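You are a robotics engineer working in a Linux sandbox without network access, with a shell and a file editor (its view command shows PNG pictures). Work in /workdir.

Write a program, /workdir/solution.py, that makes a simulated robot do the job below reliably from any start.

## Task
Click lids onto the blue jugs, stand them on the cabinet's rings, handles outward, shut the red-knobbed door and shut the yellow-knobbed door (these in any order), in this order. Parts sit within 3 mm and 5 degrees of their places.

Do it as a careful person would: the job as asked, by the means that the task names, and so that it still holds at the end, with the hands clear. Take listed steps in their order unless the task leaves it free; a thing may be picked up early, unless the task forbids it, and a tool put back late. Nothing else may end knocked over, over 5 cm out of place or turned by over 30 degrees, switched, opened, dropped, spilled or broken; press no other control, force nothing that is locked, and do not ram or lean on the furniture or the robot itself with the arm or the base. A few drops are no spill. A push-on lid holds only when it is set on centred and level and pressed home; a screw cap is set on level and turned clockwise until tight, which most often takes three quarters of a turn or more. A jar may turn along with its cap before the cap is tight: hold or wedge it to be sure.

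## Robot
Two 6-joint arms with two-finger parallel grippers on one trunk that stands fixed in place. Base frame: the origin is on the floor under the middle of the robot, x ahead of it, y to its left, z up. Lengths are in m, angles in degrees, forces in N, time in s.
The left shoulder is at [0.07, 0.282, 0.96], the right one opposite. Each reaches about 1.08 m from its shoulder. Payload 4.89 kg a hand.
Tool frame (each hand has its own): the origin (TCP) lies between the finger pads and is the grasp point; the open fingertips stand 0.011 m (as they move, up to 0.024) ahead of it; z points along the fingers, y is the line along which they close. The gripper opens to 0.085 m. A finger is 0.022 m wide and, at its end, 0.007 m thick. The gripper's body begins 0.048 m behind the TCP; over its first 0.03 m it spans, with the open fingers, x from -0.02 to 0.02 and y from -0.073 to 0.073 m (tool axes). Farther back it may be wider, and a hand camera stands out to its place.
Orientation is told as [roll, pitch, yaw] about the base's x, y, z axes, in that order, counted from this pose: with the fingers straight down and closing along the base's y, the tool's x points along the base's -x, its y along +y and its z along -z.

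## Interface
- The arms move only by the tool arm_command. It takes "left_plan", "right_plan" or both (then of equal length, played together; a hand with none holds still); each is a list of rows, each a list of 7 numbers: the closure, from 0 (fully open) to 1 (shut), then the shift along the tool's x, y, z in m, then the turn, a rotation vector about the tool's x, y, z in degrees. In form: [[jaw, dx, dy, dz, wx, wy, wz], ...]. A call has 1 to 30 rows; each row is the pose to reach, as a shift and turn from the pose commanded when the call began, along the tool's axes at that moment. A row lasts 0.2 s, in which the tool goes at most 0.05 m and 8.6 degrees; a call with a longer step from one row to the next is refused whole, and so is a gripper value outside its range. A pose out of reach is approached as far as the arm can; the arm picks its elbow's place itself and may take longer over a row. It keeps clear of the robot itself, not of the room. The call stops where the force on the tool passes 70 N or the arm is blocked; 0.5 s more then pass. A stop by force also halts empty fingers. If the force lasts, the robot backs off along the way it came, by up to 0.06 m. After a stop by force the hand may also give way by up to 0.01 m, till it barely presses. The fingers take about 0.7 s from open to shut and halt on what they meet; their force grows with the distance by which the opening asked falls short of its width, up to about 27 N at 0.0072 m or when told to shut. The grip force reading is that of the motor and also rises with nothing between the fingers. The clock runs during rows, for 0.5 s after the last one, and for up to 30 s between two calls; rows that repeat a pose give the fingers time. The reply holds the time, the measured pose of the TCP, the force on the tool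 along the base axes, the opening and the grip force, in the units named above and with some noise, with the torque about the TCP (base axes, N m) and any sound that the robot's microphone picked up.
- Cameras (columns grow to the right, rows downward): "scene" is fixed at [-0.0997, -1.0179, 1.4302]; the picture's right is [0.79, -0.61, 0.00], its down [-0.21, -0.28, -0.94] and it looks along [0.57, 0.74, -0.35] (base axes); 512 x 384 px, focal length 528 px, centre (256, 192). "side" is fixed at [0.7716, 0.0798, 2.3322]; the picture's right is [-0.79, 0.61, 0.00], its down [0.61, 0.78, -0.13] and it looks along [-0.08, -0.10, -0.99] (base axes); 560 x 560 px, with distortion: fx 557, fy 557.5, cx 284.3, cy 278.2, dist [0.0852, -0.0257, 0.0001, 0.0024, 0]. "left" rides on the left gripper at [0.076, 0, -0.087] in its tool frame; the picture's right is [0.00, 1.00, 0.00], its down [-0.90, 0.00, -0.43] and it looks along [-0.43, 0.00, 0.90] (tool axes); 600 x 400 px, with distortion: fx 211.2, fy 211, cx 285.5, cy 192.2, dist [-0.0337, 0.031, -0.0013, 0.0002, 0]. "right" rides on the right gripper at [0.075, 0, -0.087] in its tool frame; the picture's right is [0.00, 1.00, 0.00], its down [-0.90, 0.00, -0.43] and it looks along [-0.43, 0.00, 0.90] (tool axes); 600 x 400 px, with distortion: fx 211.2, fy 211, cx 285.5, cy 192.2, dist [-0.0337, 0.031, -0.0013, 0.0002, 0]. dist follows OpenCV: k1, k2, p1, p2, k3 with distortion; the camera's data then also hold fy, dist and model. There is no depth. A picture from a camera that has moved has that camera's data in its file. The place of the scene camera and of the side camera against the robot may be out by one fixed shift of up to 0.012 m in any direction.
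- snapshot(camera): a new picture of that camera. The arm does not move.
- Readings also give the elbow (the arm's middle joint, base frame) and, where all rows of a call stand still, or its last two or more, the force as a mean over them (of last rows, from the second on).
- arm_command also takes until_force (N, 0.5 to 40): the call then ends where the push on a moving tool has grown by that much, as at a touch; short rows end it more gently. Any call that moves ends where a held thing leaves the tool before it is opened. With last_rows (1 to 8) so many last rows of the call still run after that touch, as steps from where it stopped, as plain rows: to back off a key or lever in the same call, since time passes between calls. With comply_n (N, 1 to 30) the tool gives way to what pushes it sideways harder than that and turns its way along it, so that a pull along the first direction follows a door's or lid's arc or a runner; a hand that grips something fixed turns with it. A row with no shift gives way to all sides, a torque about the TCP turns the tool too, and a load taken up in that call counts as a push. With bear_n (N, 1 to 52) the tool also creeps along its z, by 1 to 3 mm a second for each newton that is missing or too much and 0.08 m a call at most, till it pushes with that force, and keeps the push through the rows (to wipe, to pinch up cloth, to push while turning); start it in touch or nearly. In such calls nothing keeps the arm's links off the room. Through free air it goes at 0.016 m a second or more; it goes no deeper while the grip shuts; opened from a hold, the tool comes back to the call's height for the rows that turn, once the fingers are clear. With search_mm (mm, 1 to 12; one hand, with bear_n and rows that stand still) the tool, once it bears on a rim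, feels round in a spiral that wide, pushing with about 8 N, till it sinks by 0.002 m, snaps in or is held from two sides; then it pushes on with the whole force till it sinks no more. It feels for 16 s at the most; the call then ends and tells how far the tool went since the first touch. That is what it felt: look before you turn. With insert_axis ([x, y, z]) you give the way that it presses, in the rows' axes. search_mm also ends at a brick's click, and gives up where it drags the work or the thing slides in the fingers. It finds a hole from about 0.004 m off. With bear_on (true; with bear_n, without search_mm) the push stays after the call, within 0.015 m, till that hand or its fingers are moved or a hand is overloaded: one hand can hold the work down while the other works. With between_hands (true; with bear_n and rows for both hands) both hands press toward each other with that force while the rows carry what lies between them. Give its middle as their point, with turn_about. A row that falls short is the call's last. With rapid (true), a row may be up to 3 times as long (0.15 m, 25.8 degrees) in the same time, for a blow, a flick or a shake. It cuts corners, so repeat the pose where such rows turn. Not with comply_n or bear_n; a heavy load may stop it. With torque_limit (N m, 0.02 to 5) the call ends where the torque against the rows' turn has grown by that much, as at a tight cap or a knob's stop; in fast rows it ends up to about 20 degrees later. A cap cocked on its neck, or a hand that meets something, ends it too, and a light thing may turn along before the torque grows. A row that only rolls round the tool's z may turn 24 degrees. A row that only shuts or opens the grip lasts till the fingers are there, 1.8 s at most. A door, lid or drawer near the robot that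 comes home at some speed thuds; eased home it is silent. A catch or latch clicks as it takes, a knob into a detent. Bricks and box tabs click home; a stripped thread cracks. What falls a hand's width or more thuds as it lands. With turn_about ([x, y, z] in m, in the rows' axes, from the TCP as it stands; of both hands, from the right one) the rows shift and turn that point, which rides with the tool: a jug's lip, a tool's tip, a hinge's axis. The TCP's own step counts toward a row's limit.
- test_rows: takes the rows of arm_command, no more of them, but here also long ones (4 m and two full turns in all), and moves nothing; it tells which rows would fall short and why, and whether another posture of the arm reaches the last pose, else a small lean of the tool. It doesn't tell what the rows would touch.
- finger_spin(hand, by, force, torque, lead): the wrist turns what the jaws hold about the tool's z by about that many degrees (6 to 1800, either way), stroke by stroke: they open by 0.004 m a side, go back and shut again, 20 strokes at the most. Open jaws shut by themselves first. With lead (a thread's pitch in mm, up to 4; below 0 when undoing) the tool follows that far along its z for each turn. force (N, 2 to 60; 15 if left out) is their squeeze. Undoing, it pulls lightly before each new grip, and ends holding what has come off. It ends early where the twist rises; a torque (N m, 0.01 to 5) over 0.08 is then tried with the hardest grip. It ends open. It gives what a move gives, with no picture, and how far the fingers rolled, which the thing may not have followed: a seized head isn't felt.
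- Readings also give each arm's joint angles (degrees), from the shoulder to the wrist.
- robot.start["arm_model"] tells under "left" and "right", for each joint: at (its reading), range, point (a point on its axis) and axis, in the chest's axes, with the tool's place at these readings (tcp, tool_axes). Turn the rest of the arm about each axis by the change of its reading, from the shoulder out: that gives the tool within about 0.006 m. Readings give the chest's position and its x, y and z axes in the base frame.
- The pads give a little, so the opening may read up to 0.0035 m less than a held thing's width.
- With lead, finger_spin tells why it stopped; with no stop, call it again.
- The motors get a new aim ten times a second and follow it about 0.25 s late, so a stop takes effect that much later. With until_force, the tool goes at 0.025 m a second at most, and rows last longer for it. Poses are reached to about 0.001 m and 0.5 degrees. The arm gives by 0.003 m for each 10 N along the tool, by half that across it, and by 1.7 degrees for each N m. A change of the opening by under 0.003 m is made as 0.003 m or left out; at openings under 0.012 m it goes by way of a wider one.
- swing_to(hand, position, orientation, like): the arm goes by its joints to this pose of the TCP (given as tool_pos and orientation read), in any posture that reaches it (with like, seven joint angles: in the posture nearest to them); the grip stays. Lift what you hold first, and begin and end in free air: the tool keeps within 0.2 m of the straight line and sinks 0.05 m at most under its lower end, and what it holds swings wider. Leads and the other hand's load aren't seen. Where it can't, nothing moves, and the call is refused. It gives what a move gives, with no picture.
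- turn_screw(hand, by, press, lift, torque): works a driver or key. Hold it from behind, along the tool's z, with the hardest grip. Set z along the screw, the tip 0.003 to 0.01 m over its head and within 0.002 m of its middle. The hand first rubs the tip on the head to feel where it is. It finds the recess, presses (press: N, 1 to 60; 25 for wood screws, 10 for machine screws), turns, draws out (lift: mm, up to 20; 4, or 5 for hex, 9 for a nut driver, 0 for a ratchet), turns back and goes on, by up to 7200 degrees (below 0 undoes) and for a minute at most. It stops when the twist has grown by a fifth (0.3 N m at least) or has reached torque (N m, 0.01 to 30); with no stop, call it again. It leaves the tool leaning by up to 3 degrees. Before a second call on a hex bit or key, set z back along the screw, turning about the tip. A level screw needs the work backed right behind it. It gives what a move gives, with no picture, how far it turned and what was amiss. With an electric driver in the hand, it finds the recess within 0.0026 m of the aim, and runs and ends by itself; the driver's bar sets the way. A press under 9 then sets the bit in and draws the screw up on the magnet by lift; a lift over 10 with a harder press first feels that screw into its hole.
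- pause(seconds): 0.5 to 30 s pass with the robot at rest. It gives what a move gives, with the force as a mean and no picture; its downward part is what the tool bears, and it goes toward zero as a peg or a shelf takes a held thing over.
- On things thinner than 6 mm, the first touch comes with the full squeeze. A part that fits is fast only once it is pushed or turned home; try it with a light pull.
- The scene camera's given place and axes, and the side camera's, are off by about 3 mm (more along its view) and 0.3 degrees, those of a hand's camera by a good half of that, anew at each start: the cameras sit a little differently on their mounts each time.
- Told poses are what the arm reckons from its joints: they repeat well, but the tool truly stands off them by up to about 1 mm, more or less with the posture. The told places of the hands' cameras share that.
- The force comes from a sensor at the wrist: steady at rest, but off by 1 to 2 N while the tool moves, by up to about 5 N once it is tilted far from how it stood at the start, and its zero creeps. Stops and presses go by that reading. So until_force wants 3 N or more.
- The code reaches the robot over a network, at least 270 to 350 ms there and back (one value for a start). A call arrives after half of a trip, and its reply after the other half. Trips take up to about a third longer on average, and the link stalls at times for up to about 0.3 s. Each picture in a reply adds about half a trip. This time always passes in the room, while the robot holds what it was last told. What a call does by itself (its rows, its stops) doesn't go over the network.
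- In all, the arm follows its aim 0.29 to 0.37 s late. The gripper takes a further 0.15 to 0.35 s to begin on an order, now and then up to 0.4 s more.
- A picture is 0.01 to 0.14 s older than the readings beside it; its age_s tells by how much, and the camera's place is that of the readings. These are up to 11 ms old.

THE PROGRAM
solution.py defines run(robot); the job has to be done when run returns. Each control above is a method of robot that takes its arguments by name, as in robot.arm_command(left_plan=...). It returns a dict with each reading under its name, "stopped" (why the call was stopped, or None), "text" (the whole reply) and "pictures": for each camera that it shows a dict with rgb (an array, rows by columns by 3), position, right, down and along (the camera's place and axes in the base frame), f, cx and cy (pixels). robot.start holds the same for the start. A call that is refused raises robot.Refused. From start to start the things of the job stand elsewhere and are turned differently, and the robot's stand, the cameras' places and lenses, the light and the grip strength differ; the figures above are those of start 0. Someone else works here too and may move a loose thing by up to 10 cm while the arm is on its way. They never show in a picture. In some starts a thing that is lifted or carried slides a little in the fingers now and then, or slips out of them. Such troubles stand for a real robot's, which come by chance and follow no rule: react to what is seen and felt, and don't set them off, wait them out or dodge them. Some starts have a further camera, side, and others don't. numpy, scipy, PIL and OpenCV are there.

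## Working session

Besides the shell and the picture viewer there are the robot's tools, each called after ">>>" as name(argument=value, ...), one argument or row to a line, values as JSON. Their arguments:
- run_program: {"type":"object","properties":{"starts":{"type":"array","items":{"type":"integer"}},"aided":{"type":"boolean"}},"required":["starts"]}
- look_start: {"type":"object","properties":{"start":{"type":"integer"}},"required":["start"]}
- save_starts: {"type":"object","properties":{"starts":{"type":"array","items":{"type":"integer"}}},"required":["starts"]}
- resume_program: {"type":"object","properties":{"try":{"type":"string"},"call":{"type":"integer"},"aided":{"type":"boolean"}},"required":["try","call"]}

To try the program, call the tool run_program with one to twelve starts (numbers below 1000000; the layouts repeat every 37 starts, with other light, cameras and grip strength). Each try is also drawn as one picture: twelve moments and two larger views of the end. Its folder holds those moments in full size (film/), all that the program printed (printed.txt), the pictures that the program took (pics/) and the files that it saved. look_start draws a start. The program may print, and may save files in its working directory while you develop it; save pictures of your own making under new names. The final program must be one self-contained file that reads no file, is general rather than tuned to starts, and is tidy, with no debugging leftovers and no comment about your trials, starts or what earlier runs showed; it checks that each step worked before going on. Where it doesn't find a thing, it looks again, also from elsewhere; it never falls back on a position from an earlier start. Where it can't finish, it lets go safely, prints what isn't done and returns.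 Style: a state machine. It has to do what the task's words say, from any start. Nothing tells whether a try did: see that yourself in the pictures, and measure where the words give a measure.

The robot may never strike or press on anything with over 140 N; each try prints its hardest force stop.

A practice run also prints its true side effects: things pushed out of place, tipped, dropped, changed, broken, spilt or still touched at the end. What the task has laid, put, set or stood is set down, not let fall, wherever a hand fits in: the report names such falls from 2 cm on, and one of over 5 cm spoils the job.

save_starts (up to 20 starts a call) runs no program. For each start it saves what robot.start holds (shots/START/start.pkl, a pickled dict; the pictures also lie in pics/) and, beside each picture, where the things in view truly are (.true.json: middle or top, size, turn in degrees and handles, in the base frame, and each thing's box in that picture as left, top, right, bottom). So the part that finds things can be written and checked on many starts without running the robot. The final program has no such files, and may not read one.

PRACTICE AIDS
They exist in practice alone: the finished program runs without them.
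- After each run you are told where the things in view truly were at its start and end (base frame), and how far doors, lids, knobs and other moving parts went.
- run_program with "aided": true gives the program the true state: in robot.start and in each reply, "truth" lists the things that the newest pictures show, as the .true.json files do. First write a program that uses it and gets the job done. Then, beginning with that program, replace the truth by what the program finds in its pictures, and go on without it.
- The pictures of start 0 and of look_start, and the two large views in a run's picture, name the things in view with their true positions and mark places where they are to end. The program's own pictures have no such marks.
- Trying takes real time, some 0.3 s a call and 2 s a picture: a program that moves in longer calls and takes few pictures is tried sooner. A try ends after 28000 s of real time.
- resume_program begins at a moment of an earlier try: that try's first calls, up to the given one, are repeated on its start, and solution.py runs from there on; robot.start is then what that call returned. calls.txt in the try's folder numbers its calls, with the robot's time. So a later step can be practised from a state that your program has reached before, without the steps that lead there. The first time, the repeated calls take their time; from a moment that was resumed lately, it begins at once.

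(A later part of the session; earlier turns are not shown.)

```bash
cd /workdir/dev; cat p1_geometry.py p2_world.py
```

```text
"""Clicks lids onto the blue jugs, stands them on the cabinet's rings with the handles outward
and shuts both doors.

A state machine (Job) drives the work. Things are found by fitting their known shapes to the
pictures of the hand cameras; every move is planned against a model of the scene.
Poses are 4 x 4 matrices in the base frame; lengths are in m, angles in degrees.
"""
import itertools
from dataclasses import dataclass, field

import cv2
import numpy as np
from scipy import ndimage
from scipy.optimize import least_squares
from scipy.spatial.transform import Rotation

# ---------------------------------------------------------------------------- shapes of the things

# Jug frame: origin in the middle of the foot, z up the axis, x toward the handle.
JUG_HEIGHT = 0.147
JUG_FOOT_RADIUS = 0.0355
JUG_RIM_RADIUS = 0.0453
JUG_LYING_SLOPE = 3.8
JUG_LYING_ROLL = 24.0
HANDLE_WIDTH = 0.023
HANDLE_THICKNESS = 0.011
HANDLE_LINE = np.array([[0.046, 0.139], [0.066, 0.138], [0.078, 0.128], [0.081, 0.105],
                        [0.081, 0.080], [0.078, 0.060], [0.075, 0.047]])

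# Lid frame: origin in the middle of the plug's end, z up, x along the tab.
LID_RADIUS = 0.0443
LID_PLUG_RADIUS = 0.0425
LID_FLANGE = 0.0245
LID_HEIGHT = 0.046
LID_SEAT = 0.128
TAB_LENGTH = 0.032
TAB_WIDTH = 0.012

# Cabinet frame: origin on the board midway between the hinges, x to the right, y into the cabinet.
CABINET_HALF_WIDTH = 0.1835
CABINET_DEPTH = 0.157
CABINET_HEIGHT = 0.255
CABINET_WALL = 0.0115
CABINET_FLOOR = 0.0095
RING_RADIUS = 0.041
RING_SPOTS = np.array([[-0.1125, 0.095], [0.0, 0.095], [0.1125, 0.095]])
DOOR_WIDTH = 0.183
DOOR_THICKNESS = 0.013
DOOR_STOP = 120.0
DOOR_SIDE = {'red': -1, 'yellow': 1}
KNOB = (0.1676, 0.0276, 0.150)
BOARD_X, BOARD_Y, BOARD_THICKNESS = 0.43, (-0.186, 0.174), 0.012
TABLE_EDGE = -0.21

X, Y, Z = np.eye(3)

# ---------------------------------------------------------------------------------------- poses


def shift(x=0.0, y=0.0, z=0.0):
    pose = np.eye(4)
    pose[:3, 3] = x, y, z
    return pose


def turn(axis, degrees):
    pose = np.eye(4)
    pose[:3, :3] = Rotation.from_rotvec(np.multiply(axis, degrees), degrees=True).as_matrix()
    return pose


def nudge(values):
    """The pose given by a shift (m) and a rotation vector (rad)."""
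    pose = shift(*values[:3])
    pose[:3, :3] = Rotation.from_rotvec(values[3:]).as_matrix()
    return pose


inverse = np.linalg.inv
FINGERS_DOWN = np.diag([-1.0, 1.0, -1.0, 1.0])


def hand_pose(point, heading=0.0, lean=0.0, roll=0.0):
    """The tool at a point, its fingers leaning from straight down toward a heading."""
    return shift(*point) @ turn(Z, heading) @ turn(Y, -lean) @ FINGERS_DOWN @ turn(Z, roll)


def apply(pose, points):
    return np.asarray(points, float) @ np.swapaxes(pose[..., :3, :3], -1, -2) + (
        pose[..., None, :3, 3] if pose.ndim > 2 else pose[:3, 3])


def unit(vectors):
    return vectors / np.maximum(np.linalg.norm(vectors, axis=-1, keepdims=True), 1e-12)


def wrap(degrees):
    return (degrees + 180.0) % 360.0 - 180.0


def heading_of(vector):
    return np.degrees(np.arctan2(vector[1], vector[0]))


def tilt_of(pose):
    return np.degrees(np.arccos(np.clip(pose[2, 2], -1.0, 1.0)))


def gap(a, b):
    """The distance and the angle between two poses."""
    cosine = (np.sum(a[..., :3, :3] * b[..., :3, :3], axis=(-1, -2)) - 1.0) / 2.0
    return (np.linalg.norm(a[..., :3, 3] - b[..., :3, 3], axis=-1),
            np.degrees(np.arccos(np.clip(cosine, -1.0, 1.0))))


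def between(a, b, step, step_angle):
    """Poses on the straight way from a to b, without a and with b."""
    distance, angle = gap(a, b)
    count = int(max(1, np.ceil(distance / step), np.ceil(angle / step_angle)))
    part = np.arange(1, count + 1)[:, None] / count
    swing = Rotation.from_matrix(a[:3, :3].T @ b[:3, :3]).as_rotvec()
    poses = np.tile(np.eye(4), (count, 1, 1))
    poses[:, :3, :3] = a[:3, :3] @ Rotation.from_rotvec(part * swing).as_matrix()
    poses[:, :3, 3] = a[:3, 3] + part * (b[:3, 3] - a[:3, 3])
    return poses


def circle(radius, height, count=48):
    angle = np.arange(count) * 2.0 * np.pi / count
    return np.stack([radius * np.cos(angle), radius * np.sin(angle), np.full(count, height)], 1)


def beads(a, b, radius, count):
    """A row of spheres (x, y, z, radius) from a to b."""
    return np.c_[np.linspace(a, b, count), np.full(count, radius)]


def moved(pose, spheres):
    return np.c_[apply(pose, spheres[:, :3]), spheres[:, 3]]


def jug_radius(height):
    return np.interp(height, [0.0, 0.12, JUG_HEIGHT], [JUG_FOOT_RADIUS, 0.043, JUG_RIM_RADIUS])


def standing(x, y, z, heading):
    return shift(x, y, z) @ turn(Z, heading)


def lying(x, y, z, heading, side):
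    """A jug on its side and handle on a top at height z: its middle at x, y, its mouth toward
    the heading, its handle to the left (side 1) or right (side -1) of that."""
    return (shift(x, y, z + JUG_FOOT_RADIUS) @ turn(Z, heading) @ shift(-JUG_HEIGHT / 2)
            @ turn(Y, 90.0 - JUG_LYING_SLOPE) @ turn(Z, side * (90.0 - JUG_LYING_ROLL)))


# ------------------------------------------------------------------------------ the scene's model


@dataclass(eq=False)
class Solid:
    """A box with half sizes, grown by a radius in its own x and y."""
    pose: np.ndarray
    half: tuple
    radius: float = 0.0
    support: bool = False

    def distance(self, points):
        pose = self.pose.astype(np.float32)
        out = np.abs((points - pose[:3, 3]) @ pose[:3, :3]) - np.float32(self.half)
        x, y, z = out[..., 0], out[..., 1], out[..., 2]
        flat = (np.hypot(np.maximum(x, 0), np.maximum(y, 0))
                + np.minimum(np.maximum(x, y), 0) - np.float32(self.radius))
        return np.hypot(np.maximum(flat, 0), np.maximum(z, 0)) + np.minimum(np.maximum(flat, z), 0)


def box(frame, x, y, z, support=False):
    low, high = np.sort(np.array([x, y, z], float), axis=1).T
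    return Solid(frame @ shift(*(low + high) / 2), tuple((high - low) / 2), 0.0, support)


def drum(frame, radius, low, high):
    return Solid(frame @ shift(z=(low + high) / 2), (0.0, 0.0, (high - low) / 2), radius)


def rod(a, b, radius):
    frame = shift(*a)
    frame[:3, :3] = Rotation.align_vectors([b - a], [Z])[0].as_matrix()
    return drum(frame, radius, -radius, np.linalg.norm(b - a) + radius)


@dataclass(eq=False)
class Lid:
    pose: np.ndarray
    failures: int = 0

    def solids(self):
        return [drum(self.pose, LID_RADIUS, 0.0, 0.029),
                box(self.pose, (-TAB_LENGTH / 2, TAB_LENGTH / 2), (-TAB_WIDTH / 2, TAB_WIDTH / 2),
                    (0.029, LID_HEIGHT))]

    def spheres(self):
        return np.c_[np.r_[circle(0.032, 0.012, 12), [[0.0, 0.0, 0.012]]], np.full(13, 0.0125)]


@dataclass(eq=False)
class Jug:
    pose: np.ndarray
    tab: float = None  # the turn of its lid's tab from the handle; None without a lid
    failures: int = 0

    @property
    def upright(self):
        return tilt_of(self.pose) < 30.0

    @property
    def lidded(self):
        return self.tab is not None

    @property
    def middle(self):
        return apply(self.pose, [0.0, 0.0, JUG_HEIGHT / 2])

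    def seat(self):
        """The pose of its lid in its own frame."""
        return standing(0.0, 0.0, LID_SEAT, self.tab or 0.0)

    def solids(self):
        half = HANDLE_WIDTH / 2
        parts = [drum(self.pose, jug_radius(0.07), 0.0, 0.07),
                 drum(self.pose, JUG_RIM_RADIUS + 0.001, 0.07, JUG_HEIGHT),
                 box(self.pose, (0.04, 0.084), (-half, half), (0.13, 0.145)),
                 box(self.pose, (0.072, 0.087), (-half, half), (0.045, 0.13))]
        return parts + (Lid(self.pose @ self.seat()).solids() if self.lidded else [])

    def spheres(self):
        parts = [[[0.0, 0.0, h, jug_radius(h)] for h in (0.037, 0.06, 0.083, 0.104)],
                 np.c_[circle(0.024, 0.012, 8), np.full(8, 0.012)],
                 np.c_[circle(0.032, 0.136, 10), np.full(10, 0.015)],
                 [[r, 0.0, h, 0.011] for r, h in HANDLE_LINE[1:]]]
        if self.lidded:
            parts.append([[0.0, 0.0, LID_SEAT + 0.03, 0.02]])
        return np.concatenate(parts)


@dataclass
class Scene:
    cabinet: np.ndarray = None
    doors: dict = field(default_factory=lambda: dict.fromkeys(DOOR_SIDE, DOOR_STOP))
    jugs: list = field(default_factory=list)
    lids: list = field(default_factory=list)

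    def local(self, points):
        return apply(inverse(self.cabinet), points)

    def door_frame(self, colour, angle=None):
        """Origin at the hinge's foot, x along the door, y out of its outer face (mirrored for one door)."""
        side = DOOR_SIDE[colour]
        angle = self.doors[colour] if angle is None else angle
        return (self.cabinet @ shift(side * CABINET_HALF_WIDTH) @ turn(Z, side * angle)
                @ np.diag([-side, -1.0, 1.0, 1.0]))

    def door_solids(self, colour, angle=None):
        frame = self.door_frame(colour, angle)
        along, out, up = KNOB
        return [box(frame, (0.0, DOOR_WIDTH), (0.0, DOOR_THICKNESS), (0.0, CABINET_HEIGHT)),
                box(frame, (along - 0.013, along + 0.013), (0.0, out + 0.008), (up - 0.013, up + 0.013))]

    def ring(self, index):
        """The pose of a jug that stands on a ring with its handle outward."""
        return self.cabinet @ standing(*RING_SPOTS[index], CABINET_FLOOR, -90.0)

    def top_under(self, point):
        """The height of what a thing at this point stands on."""
        x, y, _ = self.local(point)
        if abs(x) < CABINET_HALF_WIDTH and 0.0 < y < CABINET_DEPTH:
            return self.cabinet[2, 3] + CABINET_FLOOR
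        on_board = abs(x) < BOARD_X and BOARD_Y[0] < y < BOARD_Y[1]
        return self.cabinet[2, 3] - (0.0 if on_board else BOARD_THICKNESS)

    def walls(self):
        frame, wide, inner = self.cabinet, CABINET_HALF_WIDTH, CABINET_HALF_WIDTH - CABINET_WALL
        depth, height = (0.0, CABINET_DEPTH), (0.0, CABINET_HEIGHT)
        return [box(frame, (-wide, -inner), depth, height), box(frame, (inner, wide), depth, height),
                box(frame, (-wide, wide), (CABINET_DEPTH - 0.008, CABINET_DEPTH), height)]

    def furniture(self):
        """The cabinet, what it stands on, and the parts of the room that the arms keep out of."""
        frame, wide, table = self.cabinet, CABINET_HALF_WIDTH, -BOARD_THICKNESS
        return self.walls() + [
            box(frame, (-wide, wide), (0.0, CABINET_DEPTH), (CABINET_HEIGHT - 0.013, CABINET_HEIGHT)),
            box(frame, (-wide, wide), (0.0, CABINET_DEPTH), (-0.1, CABINET_FLOOR), support=True),
            box(frame, (-BOARD_X, BOARD_X), BOARD_Y, (-0.1, 0.0), support=True),
            box(frame, (-BOARD_X, BOARD_X), (BOARD_Y[1] - 0.01, BOARD_Y[1]), (0.0, 0.012), support=True),
            box(frame, (-1.5, 1.5), (TABLE_EDGE, 1.0), (-0.7, table), support=True),
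            box(frame, (-0.45, 1.5), (0.27, 1.0), (table, 0.22)),
            box(frame, (-1.5, -0.45), (0.29, 1.0), (table, 0.03)),
            box(frame, (0.60, 1.5), (-1.5, TABLE_EDGE), (-0.7, 1.5))]

    def solids(self, without=()):
        solids = self.furniture()
        for colour in DOOR_SIDE:
            if colour not in without:
                solids += self.door_solids(colour)
        for thing in self.jugs + self.lids:
            if thing not in without:
                solids += thing.solids()
        return solids


def clearance_of(points, radii, solids):
    """For each set of spheres, the least distance to the solids (cut off at 0.06 m)."""
    points, radii = points.astype(np.float32), radii.astype(np.float32)
    least = np.full(len(points), 0.06, np.float32)
    if not points.size:
        return least
    middle = (points.min(axis=1) + points.max(axis=1)) / 2
    extent = (np.linalg.norm(points - middle[:, None], axis=2) + radii).max(axis=1)
    for solid in solids:
        near = np.flatnonzero(solid.distance(middle) - extent < least)
        if near.size:
            least[near] = np.minimum(least[near], (solid.distance(points[near]) - radii).min(axis=1))
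    return least


# ------------------------------------------------------------------------------ the robot's model

FULL_OPENING = 0.085


def tip_reach(opening):
    """How far the fingertips stand ahead of the TCP."""
    return np.sqrt(0.0571 ** 2 - (opening / 2 - 0.005) ** 2) - 0.0325


def finger_spheres(opening):
    half, tip = opening / 2, tip_reach(opening)
    elbow = np.interp(opening, [0.0, 0.045, FULL_OPENING], [0.056, 0.061, 0.063]), tip - 0.096
    knuckle = half + 0.024, tip - 0.052
    one = np.concatenate([
        [[x, half + 0.0055, tip - back, 0.0058] for x in (-0.0055, 0.0055) for back in (0.005, 0.017, 0.03)],
        [[0.0, half + 0.012, tip - 0.042, 0.012]],
        *[beads((x, *knuckle), (x, *elbow), 0.009, 4) for x in (-0.009, 0.009)]])
    return np.r_[one, one * [1, -1, 1, 1]]


HAND_SPHERES = np.concatenate([
    beads((0, -0.02, -0.07), (0, 0.02, -0.07), 0.024, 3),
    beads((0, 0, -0.105), (0, 0, -0.205), 0.042, 5),
    beads((0.083, 0, -0.101), (0.05, 0, -0.118), 0.02, 2),
    [[-0.043, y, z, 0.017] for y in (-0.01, 0.01) for z in (-0.096, -0.112)]])


class Kinematics:
    """Closed-form inverse kinematics of one arm, with the elbow up and the wrist not flipped."""

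    def __init__(self, model, chest):
        points = apply(chest, model['point'])
        across = unit(chest[:3, :3] @ model['axis'][1])
        self.sign = np.sign(model['axis'][0][2])
        self.base = points[0]

        def flat(vector):
            return np.linalg.norm(vector - (vector @ across) * across)

        tcp, fingers = apply(chest, model['tcp']), chest[:3, :3] @ model['tool_axes'][2]
        link = unit(chest[:3, :3] @ model['axis'][5])
        self.upper, self.fore = flat(points[3] - points[1]), flat(points[4] - points[3])
        self.link = abs((tcp - points[4]) @ link)
        self.tool = (tcp - points[5]) @ fingers
        self.offset = (points[5] - self.base) @ across
        self.limits = np.delete(np.array(model['range']), 2, axis=0) + [6.0, -6.0]
        self.limits[2, 0] = 14.0
        self.limits[4] = 22.0, 158.0

    def solve(self, poses):
        """Joint angles, whether they are allowed, and the arm's corner points for each pose."""
        fingers = poses[:, :3, 2]
        wrist = poses[:, :3, 3] - self.tool * fingers - self.base
        out = np.hypot(wrist[:, 0], wrist[:, 1])
        swing = np.arctan2(wrist[:, 1], wrist[:, 0]) - np.arcsin(np.clip(self.offset / out, -1, 1))
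        ahead = np.stack([np.cos(swing), np.sin(swing), 0 * swing], 1)
        across = np.cross(Z, ahead)
        link = unit(np.cross(fingers, across))
        joint = wrist - self.link * link
        reach, height = np.sum(joint * ahead, 1), joint[:, 2]
        cosine = (reach ** 2 + height ** 2 - self.upper ** 2 - self.fore ** 2) / (2 * self.upper * self.fore)
        elbow = np.arccos(np.clip(cosine, -1, 1))
        shoulder = np.arctan2(reach, height) - np.arctan2(self.fore * np.sin(elbow),
                                                          self.upper + self.fore * np.cos(elbow))

        def about(axis, a, b):
            return np.arctan2(np.sum(np.cross(a, b) * axis, 1), np.sum(a * b, 1))

        angles = np.degrees(np.stack([
            self.sign * swing, shoulder, elbow,
            shoulder + elbow - np.arctan2(np.sum(link * ahead, 1), link[:, 2]) + np.pi / 2,
            np.pi / 2 - self.sign * about(link, np.cross(across, link), fingers),
            self.sign * about(fingers, -link, poses[:, :3, 0])], 1))
        angles[:, 3] = wrap(angles[:, 3] - 100.0) + 100.0
        allowed = np.all((angles > self.limits[:, 0]) & (angles < self.limits[:, 1]), 1) & (out > 0.19)
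        bend = self.upper * (np.sin(shoulder)[:, None] * ahead + np.cos(shoulder)[:, None] * Z)
        inward = self.offset * across
        corners = self.base + np.stack([inward, bend + inward, bend, joint - 1.1 * inward,
                                        joint - 0.02 * link, wrist + 0.02 * link], 1)
        return angles, allowed, corners

    @staticmethod
    def spheres(corners):
        """The middles and radii of spheres round the upper arm, the forearm and the wrist."""
        rows = [(0, 1, 0.062, 6), (2, 3, 0.052, 8), (3, 4, 0.048, 4), (4, 5, 0.048, 4)]
        points = [np.linspace(corners[:, a], corners[:, b], count, axis=1) for a, b, _, count in rows]
        return np.concatenate(points, 1), np.concatenate([np.full(n, r) for _, _, r, n in rows])

    def solids(self, pose):
        corners = self.solve(pose[None])[2][0]
        return [rod(corners[a], corners[a + 1], 0.065) for a in range(5)] + [
            drum(pose, 0.1, -self.tool - 0.06, 0.03)]


def trunk_solids(chest, arms):
    return [box(chest, (-0.1, 0.155), (-0.55, 0.55), (-0.22, -0.155)), drum(chest, 0.07, -1.0, 1.0)] + [
        drum(shift(*arm.base), 0.075, -0.17, 0.08) for arm in arms]


class Space:
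    """Where one arm, with its fingers' opening and its load, can go among solids."""

    MARGIN = 0.022

    def __init__(self, kinematics, solids, trunk, opening, load=None):
        self.kinematics, self.solids, self.trunk = kinematics, solids, trunk
        self.fingers = finger_spheres(opening)
        self.load = np.zeros((0, 4)) if load is None else load

    def clearance(self, poses, touching=False):
        """The room left at each pose, -1 where it is out of reach. With touching, the load and
        the fingers may come down to what supports things."""
        _, allowed, corners = self.kinematics.solve(poses)
        room = np.full(len(poses), -1.0)
        poses, corners = poses[allowed], corners[allowed]
        arm, arm_radii = self.kinematics.spheres(corners)
        solids = self.solids + self.trunk
        upright = [solid for solid in solids if not solid.support]
        hand = apply(poses, HAND_SPHERES[:, :3])
        load = apply(poses, self.load[:, :3])
        parts = [clearance_of(arm[:, :6], arm_radii[:6], self.solids),
                 clearance_of(arm[:, 6:], arm_radii[6:], solids),
                 clearance_of(hand, HAND_SPHERES[:, 3], solids),
                 clearance_of(apply(poses, self.fingers[:, :3]), self.fingers[:, 3],
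                              upright if touching else solids),
                 clearance_of(load, self.load[:, 3], upright if touching else solids)]
        ends = np.concatenate([hand, load[:, :4]], 1)
        radii = np.r_[HAND_SPHERES[:, 3], self.load[:4, 3]]
        own = np.linalg.norm(ends[:, :, None] - arm[:, None, :13], axis=3) - radii[:, None] - arm_radii[:13]
        room[allowed] = np.min(parts + [own.min(axis=(1, 2), initial=1.0)], axis=0)
        return room

    def line_room(self, a, b, touching=False):
        """The poses on the straight way from a to b and the room at each; -1 where a joint would jump."""
        poses = np.concatenate([a[None], between(a, b, 0.012, 3.0)])
        angles, allowed, _ = self.kinematics.solve(poses)
        if not allowed[1:].all() or np.abs(np.diff(angles, axis=0)).max() > 15.0:
            return poses, np.full(len(poses), -1.0)
        return poses, self.clearance(poses, touching)

    def route(self, start, goal, turn_weight=0.002):
        """Way points to the goal, with two corners at most and room to spare; None if there are none."""
        ends = np.array([start, goal])
        end_room = self.clearance(ends)
        if end_room[1] < 0.0:
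            return None

        def free(a, b):
            poses, room = self.line_room(a, b)
            distance, angle = gap(poses[:, None], ends[None])
            needed = (end_room - 0.002 + 0.1 * (distance + 0.001 * angle)).min(axis=1)
            return bool(np.all(room[1:] >= np.clip(needed[1:], -0.01, self.MARGIN)))

        def length(a, b):
            distance, angle = gap(a, b)
            return np.hypot(distance, turn_weight * angle)

        if free(start, goal):
            return [goal]
        nodes = self.corners(start, goal)
        first, last = length(nodes, start), length(nodes, goal)
        cost = first[:, None] + length(nodes[:, None], nodes[None]) + last[None] + 0.05
        cost[np.diag_indices(len(nodes))] -= 0.05
        cost[gap(nodes[:, None], nodes[None])[1] > 170.0] = np.inf
        leaves, arrives = {}, {}
        for _ in range(1500):
            i, j = np.unravel_index(np.argmin(cost), cost.shape) if cost.size else (None, None)
            if i is None or not np.isfinite(cost[i, j]):
                break
            if i not in leaves:
                leaves[i] = free(start, nodes[i])
            if leaves[i] and j not in arrives:
                arrives[j] = free(nodes[j], goal)
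            if not leaves[i]:
                cost[i] = np.inf
            elif not arrives[j]:
                cost[:, j] = np.inf
            elif i == j or free(nodes[i], nodes[j]):
                return [nodes[i], goal] if i == j else [nodes[i], nodes[j], goal]
            else:
                cost[i, j] = np.inf
        return None

    def corners(self, start, goal, count=260):
        """Free poses to route through; they keep the load as level as it is at one of the ends."""
        rng = np.random.default_rng(0)
        nodes = []
        for end in (start, goal):
            inward = unit((self.kinematics.base - end[:3, 3]) * [1, 1, 0])
            for up, back in itertools.product((0.0, 0.05, 0.1, 0.16, 0.23, 0.3), (0.0, 0.08, 0.16)):
                nodes += [shift(*(up * Z + back * inward)) @ end, shift(z=up) @ end @ shift(z=-back - 0.05)]
        low = np.minimum(start[:3, 3], goal[:3, 3]) - [0.25, 0.25, 0.0]
        high = np.maximum(start[:3, 3], goal[:3, 3]) + [0.12, 0.2, 0.3]
        for _ in range(4 * count):
            end = (start, goal)[rng.integers(2)]
            if not len(self.load) and rng.random() < 0.3:
                end = FINGERS_DOWN
            node = turn(Z, rng.choice([0.0, rng.normal(0.0, 40.0), rng.uniform(-180.0, 180.0)])) @ end
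            node[:3, 3] = rng.uniform(low, high)
            nodes.append(node)
        nodes = np.array(nodes)
        return nodes[self.clearance(nodes) > self.MARGIN][:count]
```

```bash
cd /workdir/dev; cat p3_plans.py p4_hands.py
```

```text
# ---------------------------------------------------------------------------- grasps and transfers


@dataclass(eq=False)
class Grasp:
    kind: str
    tool: np.ndarray  # the tool's pose in the thing's frame
    opening: float  # of the fingers on their way in and out
    width: float  # of what they close on
    cost: float
    back: float = 0.06  # the length of the way in


def tab_grasps(seat=np.eye(4)):
    grasps = []
    for heading, lean in itertools.product((0, 180), (0, 15, -15, 28, -28, 40)):
        sine, cosine = np.sin(np.radians(lean)), np.cos(np.radians(lean))
        height = 0.030 + 0.011 * abs(sine) + tip_reach(TAB_WIDTH) * cosine
        tool = seat @ turn(Z, heading) @ hand_pose((-0.017 * sine, 0.0, height), 0.0, lean)
        grasps.append(Grasp('tab', tool, 0.04, TAB_WIDTH, (lean / 40) ** 2 + 0.2 * (lean < 0)))
    return grasps


def handle_grasps():
    """Pinches of the handle's two edges."""
    grasps = []
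    for lean, roll in [(65, 0), (55, 0), (72, 0), (40, 0), (25, 0), (10, 0), (25, 180), (10, 180)]:
        spot = (0.081, 0.0, 0.113) if lean > 50 else (0.076, 0.0, 0.128)
        tool = hand_pose(spot, 180.0, lean, roll) @ shift(z=-0.009)
        grasps.append(Grasp('shelve' if lean > 50 else 'handle', tool, 0.042, HANDLE_WIDTH,
                            abs(lean - 65) / 30 if lean > 50 else 0.4))
    return grasps


def rim_grasps():
    grasps = []
    for azimuth, way, lean in itertools.product((60, 90, 120, 150, 210, 240, 270, 300), (90, -90),
                                                (0, 15, -15, 30, -30, 45, -45)):
        depth = 0.010 / np.cos(np.radians(lean))
        tool = (turn(Z, azimuth) @ hand_pose((0.0435, 0.0, JUG_HEIGHT - 0.009), way, lean)
                @ shift(z=depth + 0.011 * abs(np.tan(np.radians(lean))) * 0.5 - tip_reach(0.0)))
        grasps.append(Grasp('rim', tool, 0.03, 0.003, 0.8 + (lean / 45) ** 2 * 0.5))
    return grasps


def flat_grasps():
    """Pinches of the handle's inner and outer face, from beside the jug."""
    grasps = []
    for side, roll, lean in itertools.product((1, -1), (0, 180), (135, 120, 105, 90, 75, 60, 45, 35)):
        sine, cosine = np.sin(np.radians(lean)), abs(np.cos(np.radians(lean)))
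        tool = hand_pose((0.081, -side * 0.0075, 0.092), side * -90.0, lean, roll)
        tool = tool @ shift(z=-tip_reach(HANDLE_THICKNESS) - 0.011 * cosine / sine * 0.7)
        grasps.append(Grasp('flat', tool, 0.032, HANDLE_THICKNESS, 0.5 + abs(lean - 60) / 150))
    return grasps


def grasps_of(jug):
    if not jug.upright:
        return flat_grasps() + ([] if jug.lidded else rim_grasps())
    return handle_grasps() + (tab_grasps(jug.seat()) if jug.lidded else rim_grasps())


@dataclass(eq=False)
class Transfer:
    """One pick and place."""
    hand: object
    thing: object
    grasp: Grasp
    target: np.ndarray
    cost: float


class Planner:
    """Chooses the hand, the grasp and the place for each move of a thing."""

    LIFT = 0.03
    SHELF_LIFT = 0.008
    SHELF_WAY = 0.165

    def __init__(self, scene, hands, trunk):
        self.scene, self.hands, self.trunk = scene, hands, trunk

    def space(self, hand, opening, load=None, without=(), parked=True):
        """The free space of a hand; the other one counts as parked or as where it is."""
        other = next(h for h in self.hands if h is not hand)
        solids = self.scene.solids(without) + other.kinematics.solids(other.park if parked else other.pose)
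        return Space(hand.kinematics, solids, self.trunk, opening, load)

    def shelved(self, pose):
        x, y, _ = self.scene.local(pose[:3, 3])
        return abs(x) < CABINET_HALF_WIDTH and 0.0 < y < CABINET_DEPTH

    def way_out(self, pose):
        """The poses that a thing passes on its straight ways up from where it stands."""
        if not self.shelved(pose):
            return [shift(z=self.LIFT) @ pose]
        raised = shift(z=self.SHELF_LIFT) @ pose
        return [raised, shift(*-self.SHELF_WAY * self.scene.cabinet[:3, 1]) @ raised]

    def prices(self, hand, thing, grasps, poses, without=(), lift=None):
        """For each pose and grasp, the cost of taking or leaving the thing there; inf if it can't be done."""
        poses = np.array(poses)
        prices = np.full((len(poses), len(grasps)), np.inf)
        clear = np.array([self.way_out(pose)[-1] if lift is None else shift(z=lift) @ pose for pose in poses])
        solids = self.space(hand, 0.0, without=(thing, *without)).solids
        for k, grasp in enumerate(grasps):
            empty = Space(hand.kinematics, solids, self.trunk, grasp.opening)
            loaded = Space(hand.kinematics, solids, self.trunk, grasp.width,
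                           moved(inverse(grasp.tool), thing.spheres()))
            held = poses @ grasp.tool
            room, good = np.full(len(poses), 0.06), np.arange(len(poses))
            for space, tools in ((empty, held), (empty, held @ shift(z=-grasp.back)),
                                 (empty, held @ shift(z=-grasp.back / 2)), (loaded, clear @ grasp.tool)):
                if good.size:
                    room[good] = np.minimum(room[good], space.clearance(tools[good], touching=True))
                    good = np.flatnonzero(room > 0.003)
            angles = hand.kinematics.solve(held[good])[0]
            strain = np.maximum(35.0 - angles[:, 2], 0.0) / 30 + np.maximum(abs(angles[:, 5]) - 150, 0.0) / 20
            prices[good, k] = grasp.cost / 2 + strain + np.maximum(0.025 - room[good], 0.0) * 50
        return prices

    def spots(self, jug, upright=True):
        """Free poses on the board and on the table to leave a jug in, and what each costs."""
        scene = self.scene
        if upright:
            places = ([(x, -0.085, 0.0) for x in RING_SPOTS[:, 0]]
                      + [(s * x, y, 0.3) for s in (1, -1) for x in (0.3, 0.37, 0.49, 0.56)
                         for y in (-0.125, -0.06, 0.01, 0.08)])
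            turns = [(heading,) for heading in range(-180, 180, 30)]
        else:
            places = [(s * x, y, 0.3) for s in (1, -1) for x in (0.32, 0.55, 0.62)
                      for y in (-0.08, -0.02, 0.04, 0.1)]
            turns = list(itertools.product(range(-180, 180, 20), (1, -1)))
        poses, costs = [], []
        for (x, y, cost), turned in itertools.product(places, turns):
            point = apply(scene.cabinet, (x, y, 0.0))
            top = scene.top_under(point) - scene.cabinet[2, 3]
            pose = scene.cabinet @ (standing if upright else lying)(x, y, top, *turned)
            feet = apply(pose, circle(JUG_FOOT_RADIUS + 0.012, 0.0, 8) if upright else
                         [(r, 0.0, h) for r in (0.0, 0.095) for h in (-0.01, JUG_HEIGHT + 0.01)])
            if (all(scene.top_under(foot) == scene.top_under(point) for foot in feet)
                    and scene.local(feet)[:, 1].min() > TABLE_EDGE + 0.02):
                poses.append(pose)
                costs.append(cost)
        poses, spheres = np.array(poses), jug.spheres()
        solids = [s for s in scene.solids((jug,)) + self.trunk if not s.support]
        room = clearance_of(apply(poses, spheres[:, :3]), spheres[:, 3], solids)
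        costs = np.array(costs) + (0.06 - room) * 10
        return poses[room > 0.022], costs[room > 0.022]

    def first_moves(self, jug, poses, rest):
        """The transfers that take a jug to one of the poses, given what each pose costs afterward."""
        poses, rest = poses[np.isfinite(rest)], rest[np.isfinite(rest)]
        moves = []
        for hand in self.hands if len(poses) else ():
            grasps = grasps_of(jug)
            taking = self.prices(hand, jug, grasps, [jug.pose])[0]
            grasps, taking = [g for g, p in zip(grasps, taking) if p < np.inf], taking[taking < np.inf]
            total = self.prices(hand, jug, grasps, poses) + taking
            total += (rest + 1.0 + 2.0 * gap(poses, jug.pose)[0] + gap(poses, jug.pose)[1] / 600)[:, None]
            moves += [Transfer(hand, jug, grasps[k], poses[i], total[i, k])
                      for i, k in zip(*np.nonzero(total < np.inf))]
        return sorted(moves, key=lambda move: move.cost)

    def onward_costs(self, jug, poses, goals, rest, grasps=None):
        """For each pose, what it costs to take the jug from there to the best of the goals."""
        goals, rest = goals[np.isfinite(rest)], rest[np.isfinite(rest)]
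        costs = np.full(len(poses), np.inf)
        grasps = grasps or grasps_of(Jug(poses[0], jug.tab))
        for hand in self.hands if len(goals) else ():
            leaving = self.prices(hand, jug, grasps, goals) + rest[:, None]
            for k in np.flatnonzero(np.isfinite(leaving).any(axis=0)):
                taking = self.prices(hand, jug, grasps[k:k + 1], poses)[:, 0]
                way = 2.0 * gap(poses[:, None], goals[None])[0] + leaving[:, k]
                costs = np.minimum(costs, 1.0 + taking + way.min(axis=1))
        return costs

    def routable(self, move, without=(), lift=None):
        """Whether the hand gets from its park to the thing, and with it to the target."""
        hand, thing, grasp = move.hand, move.thing, move.grasp
        loaded = self.space(hand, grasp.width, moved(inverse(grasp.tool), thing.spheres()), (thing, *without))
        over = self.way_out(move.target)[-1] if lift is None else shift(z=lift) @ move.target
        return (loaded.route(self.way_out(thing.pose)[-1] @ grasp.tool, over @ grasp.tool) is not None
                and self.space(hand, grasp.opening).route(
                    hand.park, thing.pose @ grasp.tool @ shift(z=-grasp.back)) is not None)

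    def best(self, moves, **how):
        """The cheapest move that can be routed; a grasp that fails twice is passed over."""
        misses = {}
        for move in moves:
            key = (move.hand, move.grasp, move.thing)
            if misses.get(key, 0) < 2 and sum(misses.values()) < 14:
                if self.routable(move, **how):
                    return move
                misses[key] = misses.get(key, 0) + 1
        return None

    def seat_prices(self, hand, jug, grasps, poses):
        """For each pose of a jug and each grasp: the cost and the heading of the best way to seat a lid."""
        headings = np.arange(-180, 180, 20)
        seats = np.array([standing(*apply(pose, (0.0, 0.0, LID_SEAT)), heading)
                          for pose in poses for heading in headings])
        prices = self.prices(hand, Lid(np.eye(4)), grasps, seats, (jug,), self.LIFT + 0.015)
        return prices.reshape(len(poses), len(headings), len(grasps)), seats.reshape(len(poses), -1, 4, 4)

    def lid_move(self, jug):
        """The transfer that puts a lid on a jug where it stands."""
        moves, grasps = [], tab_grasps()
        for hand in self.hands:
            seating, seats = self.seat_prices(hand, jug, grasps, [jug.pose])
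            for lid in self.scene.lids:
                total = seating[0] + self.prices(hand, lid, grasps, [lid.pose])[0]
                total += (2.0 * gap(seats[0], lid.pose)[0] + gap(seats[0], lid.pose)[1] / 600)[:, None]
                moves += [Transfer(hand, lid, grasps[k], seats[0, i], total[i, k] + lid.failures)
                          for i, k in zip(*np.nonzero(total < np.inf))]
        return self.best(sorted(moves, key=lambda move: move.cost), lift=self.LIFT + 0.015)

    def standing_move(self, jug):
        """The first transfer toward standing a jug where a lid can go on it from straight above."""
        poses, costs = self.spots(jug)
        places, place_of = np.unique(poses[:, :3, 3].round(4), axis=0, return_inverse=True)
        seating = [self.seat_prices(hand, jug, tab_grasps()[:1], [shift(*p) for p in places])[0].min(axis=(1, 2))
                   for hand in self.hands]
        rest = costs + np.min(seating, axis=0)[place_of.ravel()]
        if jug.upright:
            rest[gap(poses, jug.pose)[0] < 0.04] = np.inf
        move = self.best(self.first_moves(jug, poses, rest))
        if move is None and not jug.upright:
            rests, costs = self.spots(jug, upright=False)
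            move = self.best(self.first_moves(jug, rests, costs + self.onward_costs(jug, rests, poses, rest)))
        return move

    def shelving_move(self, jug, rings):
        """The first transfer toward standing a jug on one of the rings."""
        goals = np.array([self.scene.ring(index) for index in rings])
        rest = np.array([0.5 * (index == 1) for index in rings])
        move = self.best([m for m in self.first_moves(jug, goals, rest) if m.grasp.kind == 'shelve'])
        if move is None:
            poses, costs = self.spots(jug)
            shelving = [grasp for grasp in handle_grasps() if grasp.kind == 'shelve']
            rest = costs + self.onward_costs(jug, poses, goals, rest, shelving)
            move = (self.best(self.first_moves(jug, poses, rest))
                    or self.best(self.first_moves(jug, poses, costs + self.onward_costs(jug, poses, poses, rest))))
        return move


# ------------------------------------------------------------------------------- driving the arms


class Trouble(Exception):
    """A step did not work out."""


class Hand:
    """One arm with its gripper: sends poses as rows and keeps the newest readings."""

    ROWS = 30

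    def __init__(self, robot, side, readings, chest):
        self.robot, self.side, self.readings = robot, side, readings
        self.kinematics = Kinematics(robot.start['arm_model'][side], chest)
        outward = np.sign(self.kinematics.base[1])
        self.park = hand_pose(self.kinematics.base + [0.36, 0.14 * outward, 0.24], 15.0 * outward)
        self.aim = self.pose
        self.opening = FULL_OPENING
        self.heard = ''

    @property
    def pose(self):
        pose = shift(*self.readings[self.side + '_tool_pos'])
        angles = self.readings[self.side + '_orientation']
        pose[:3, :3] = Rotation.from_euler('xyz', angles, degrees=True).as_matrix()
        return pose @ FINGERS_DOWN

    @property
    def width(self):
        return self.readings[self.side + '_gripper_width']

    @property
    def force(self):
        return np.array(self.readings[self.side + '_ft_force'])

    def send(self, poses, **options):
        """Plays the poses as the rows of one call; returns why it stopped early, if it did."""
        steps = inverse(self.aim) @ np.array(poses)
        turns = Rotation.from_matrix(steps[:, :3, :3]).as_rotvec(degrees=True)
        closure = np.full(len(steps), np.clip(1.0 - self.opening / FULL_OPENING, 0.0, 1.0))
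        plan = {self.side + '_plan': np.c_[closure, steps[:, :3, 3], turns].tolist()}
        try:
            reply = self.robot.arm_command(**plan, **options)
        except self.robot.Refused as refusal:
            raise Trouble(f'the {self.side} arm refused a move: {refusal}') from refusal
        self.readings.update(reply)
        self.heard = ' '.join(line for line in reply['text'].splitlines() if line.startswith('heard'))
        self.aim = self.pose if reply['stopped'] else poses[-1]
        return reply['stopped']

    def go(self, goal, speed=0.2):
        """Moves straight through free air, easing in and out."""
        for _ in range(3):
            distance, angle = gap(self.aim, goal)
            rows = max(7.5 * distance / speed, angle / 5.3 * max(1.0, 0.12 / speed), 2.0)
            for end in between(self.aim, goal, *np.array([distance, angle]) / np.ceil(rows / (self.ROWS - 1)) + 1e-6):
                count = int(np.ceil(rows / np.ceil(rows / (self.ROWS - 1))))
                part = np.arange(1, count + 1) / count
                line = between(self.aim, end, *np.array(gap(self.aim, end)) / 1000 + 1e-9)
                eased = np.ceil(part ** 2 * (3 - 2 * part) * len(line)).astype(int) - 1
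                stopped = self.send([*line[np.minimum(eased, len(line) - 1)], end])
                if stopped:
                    raise Trouble(f'the {self.side} arm was stopped: {stopped}')
            distance, angle = gap(self.pose, goal)
            if distance < 0.0015 and angle < 1.0:
                return
            self.aim = self.pose
        if distance > 0.005 or angle > 3.0:
            raise Trouble(f'the {self.side} arm fell short of a pose')

    def feel(self, goal, force, step=0.004):
        """Moves straight and slowly; True if it met that much force on the way."""
        line = between(self.aim, goal, step, 1.0)
        return any(self.send(line[k:k + self.ROWS], until_force=force) for k in range(0, len(line), self.ROWS))

    def grip(self, opening):
        if opening != self.opening:
            self.opening = opening
            self.send([self.aim])

    def rest(self, rows=2):
        self.send([self.aim] * rows)
```

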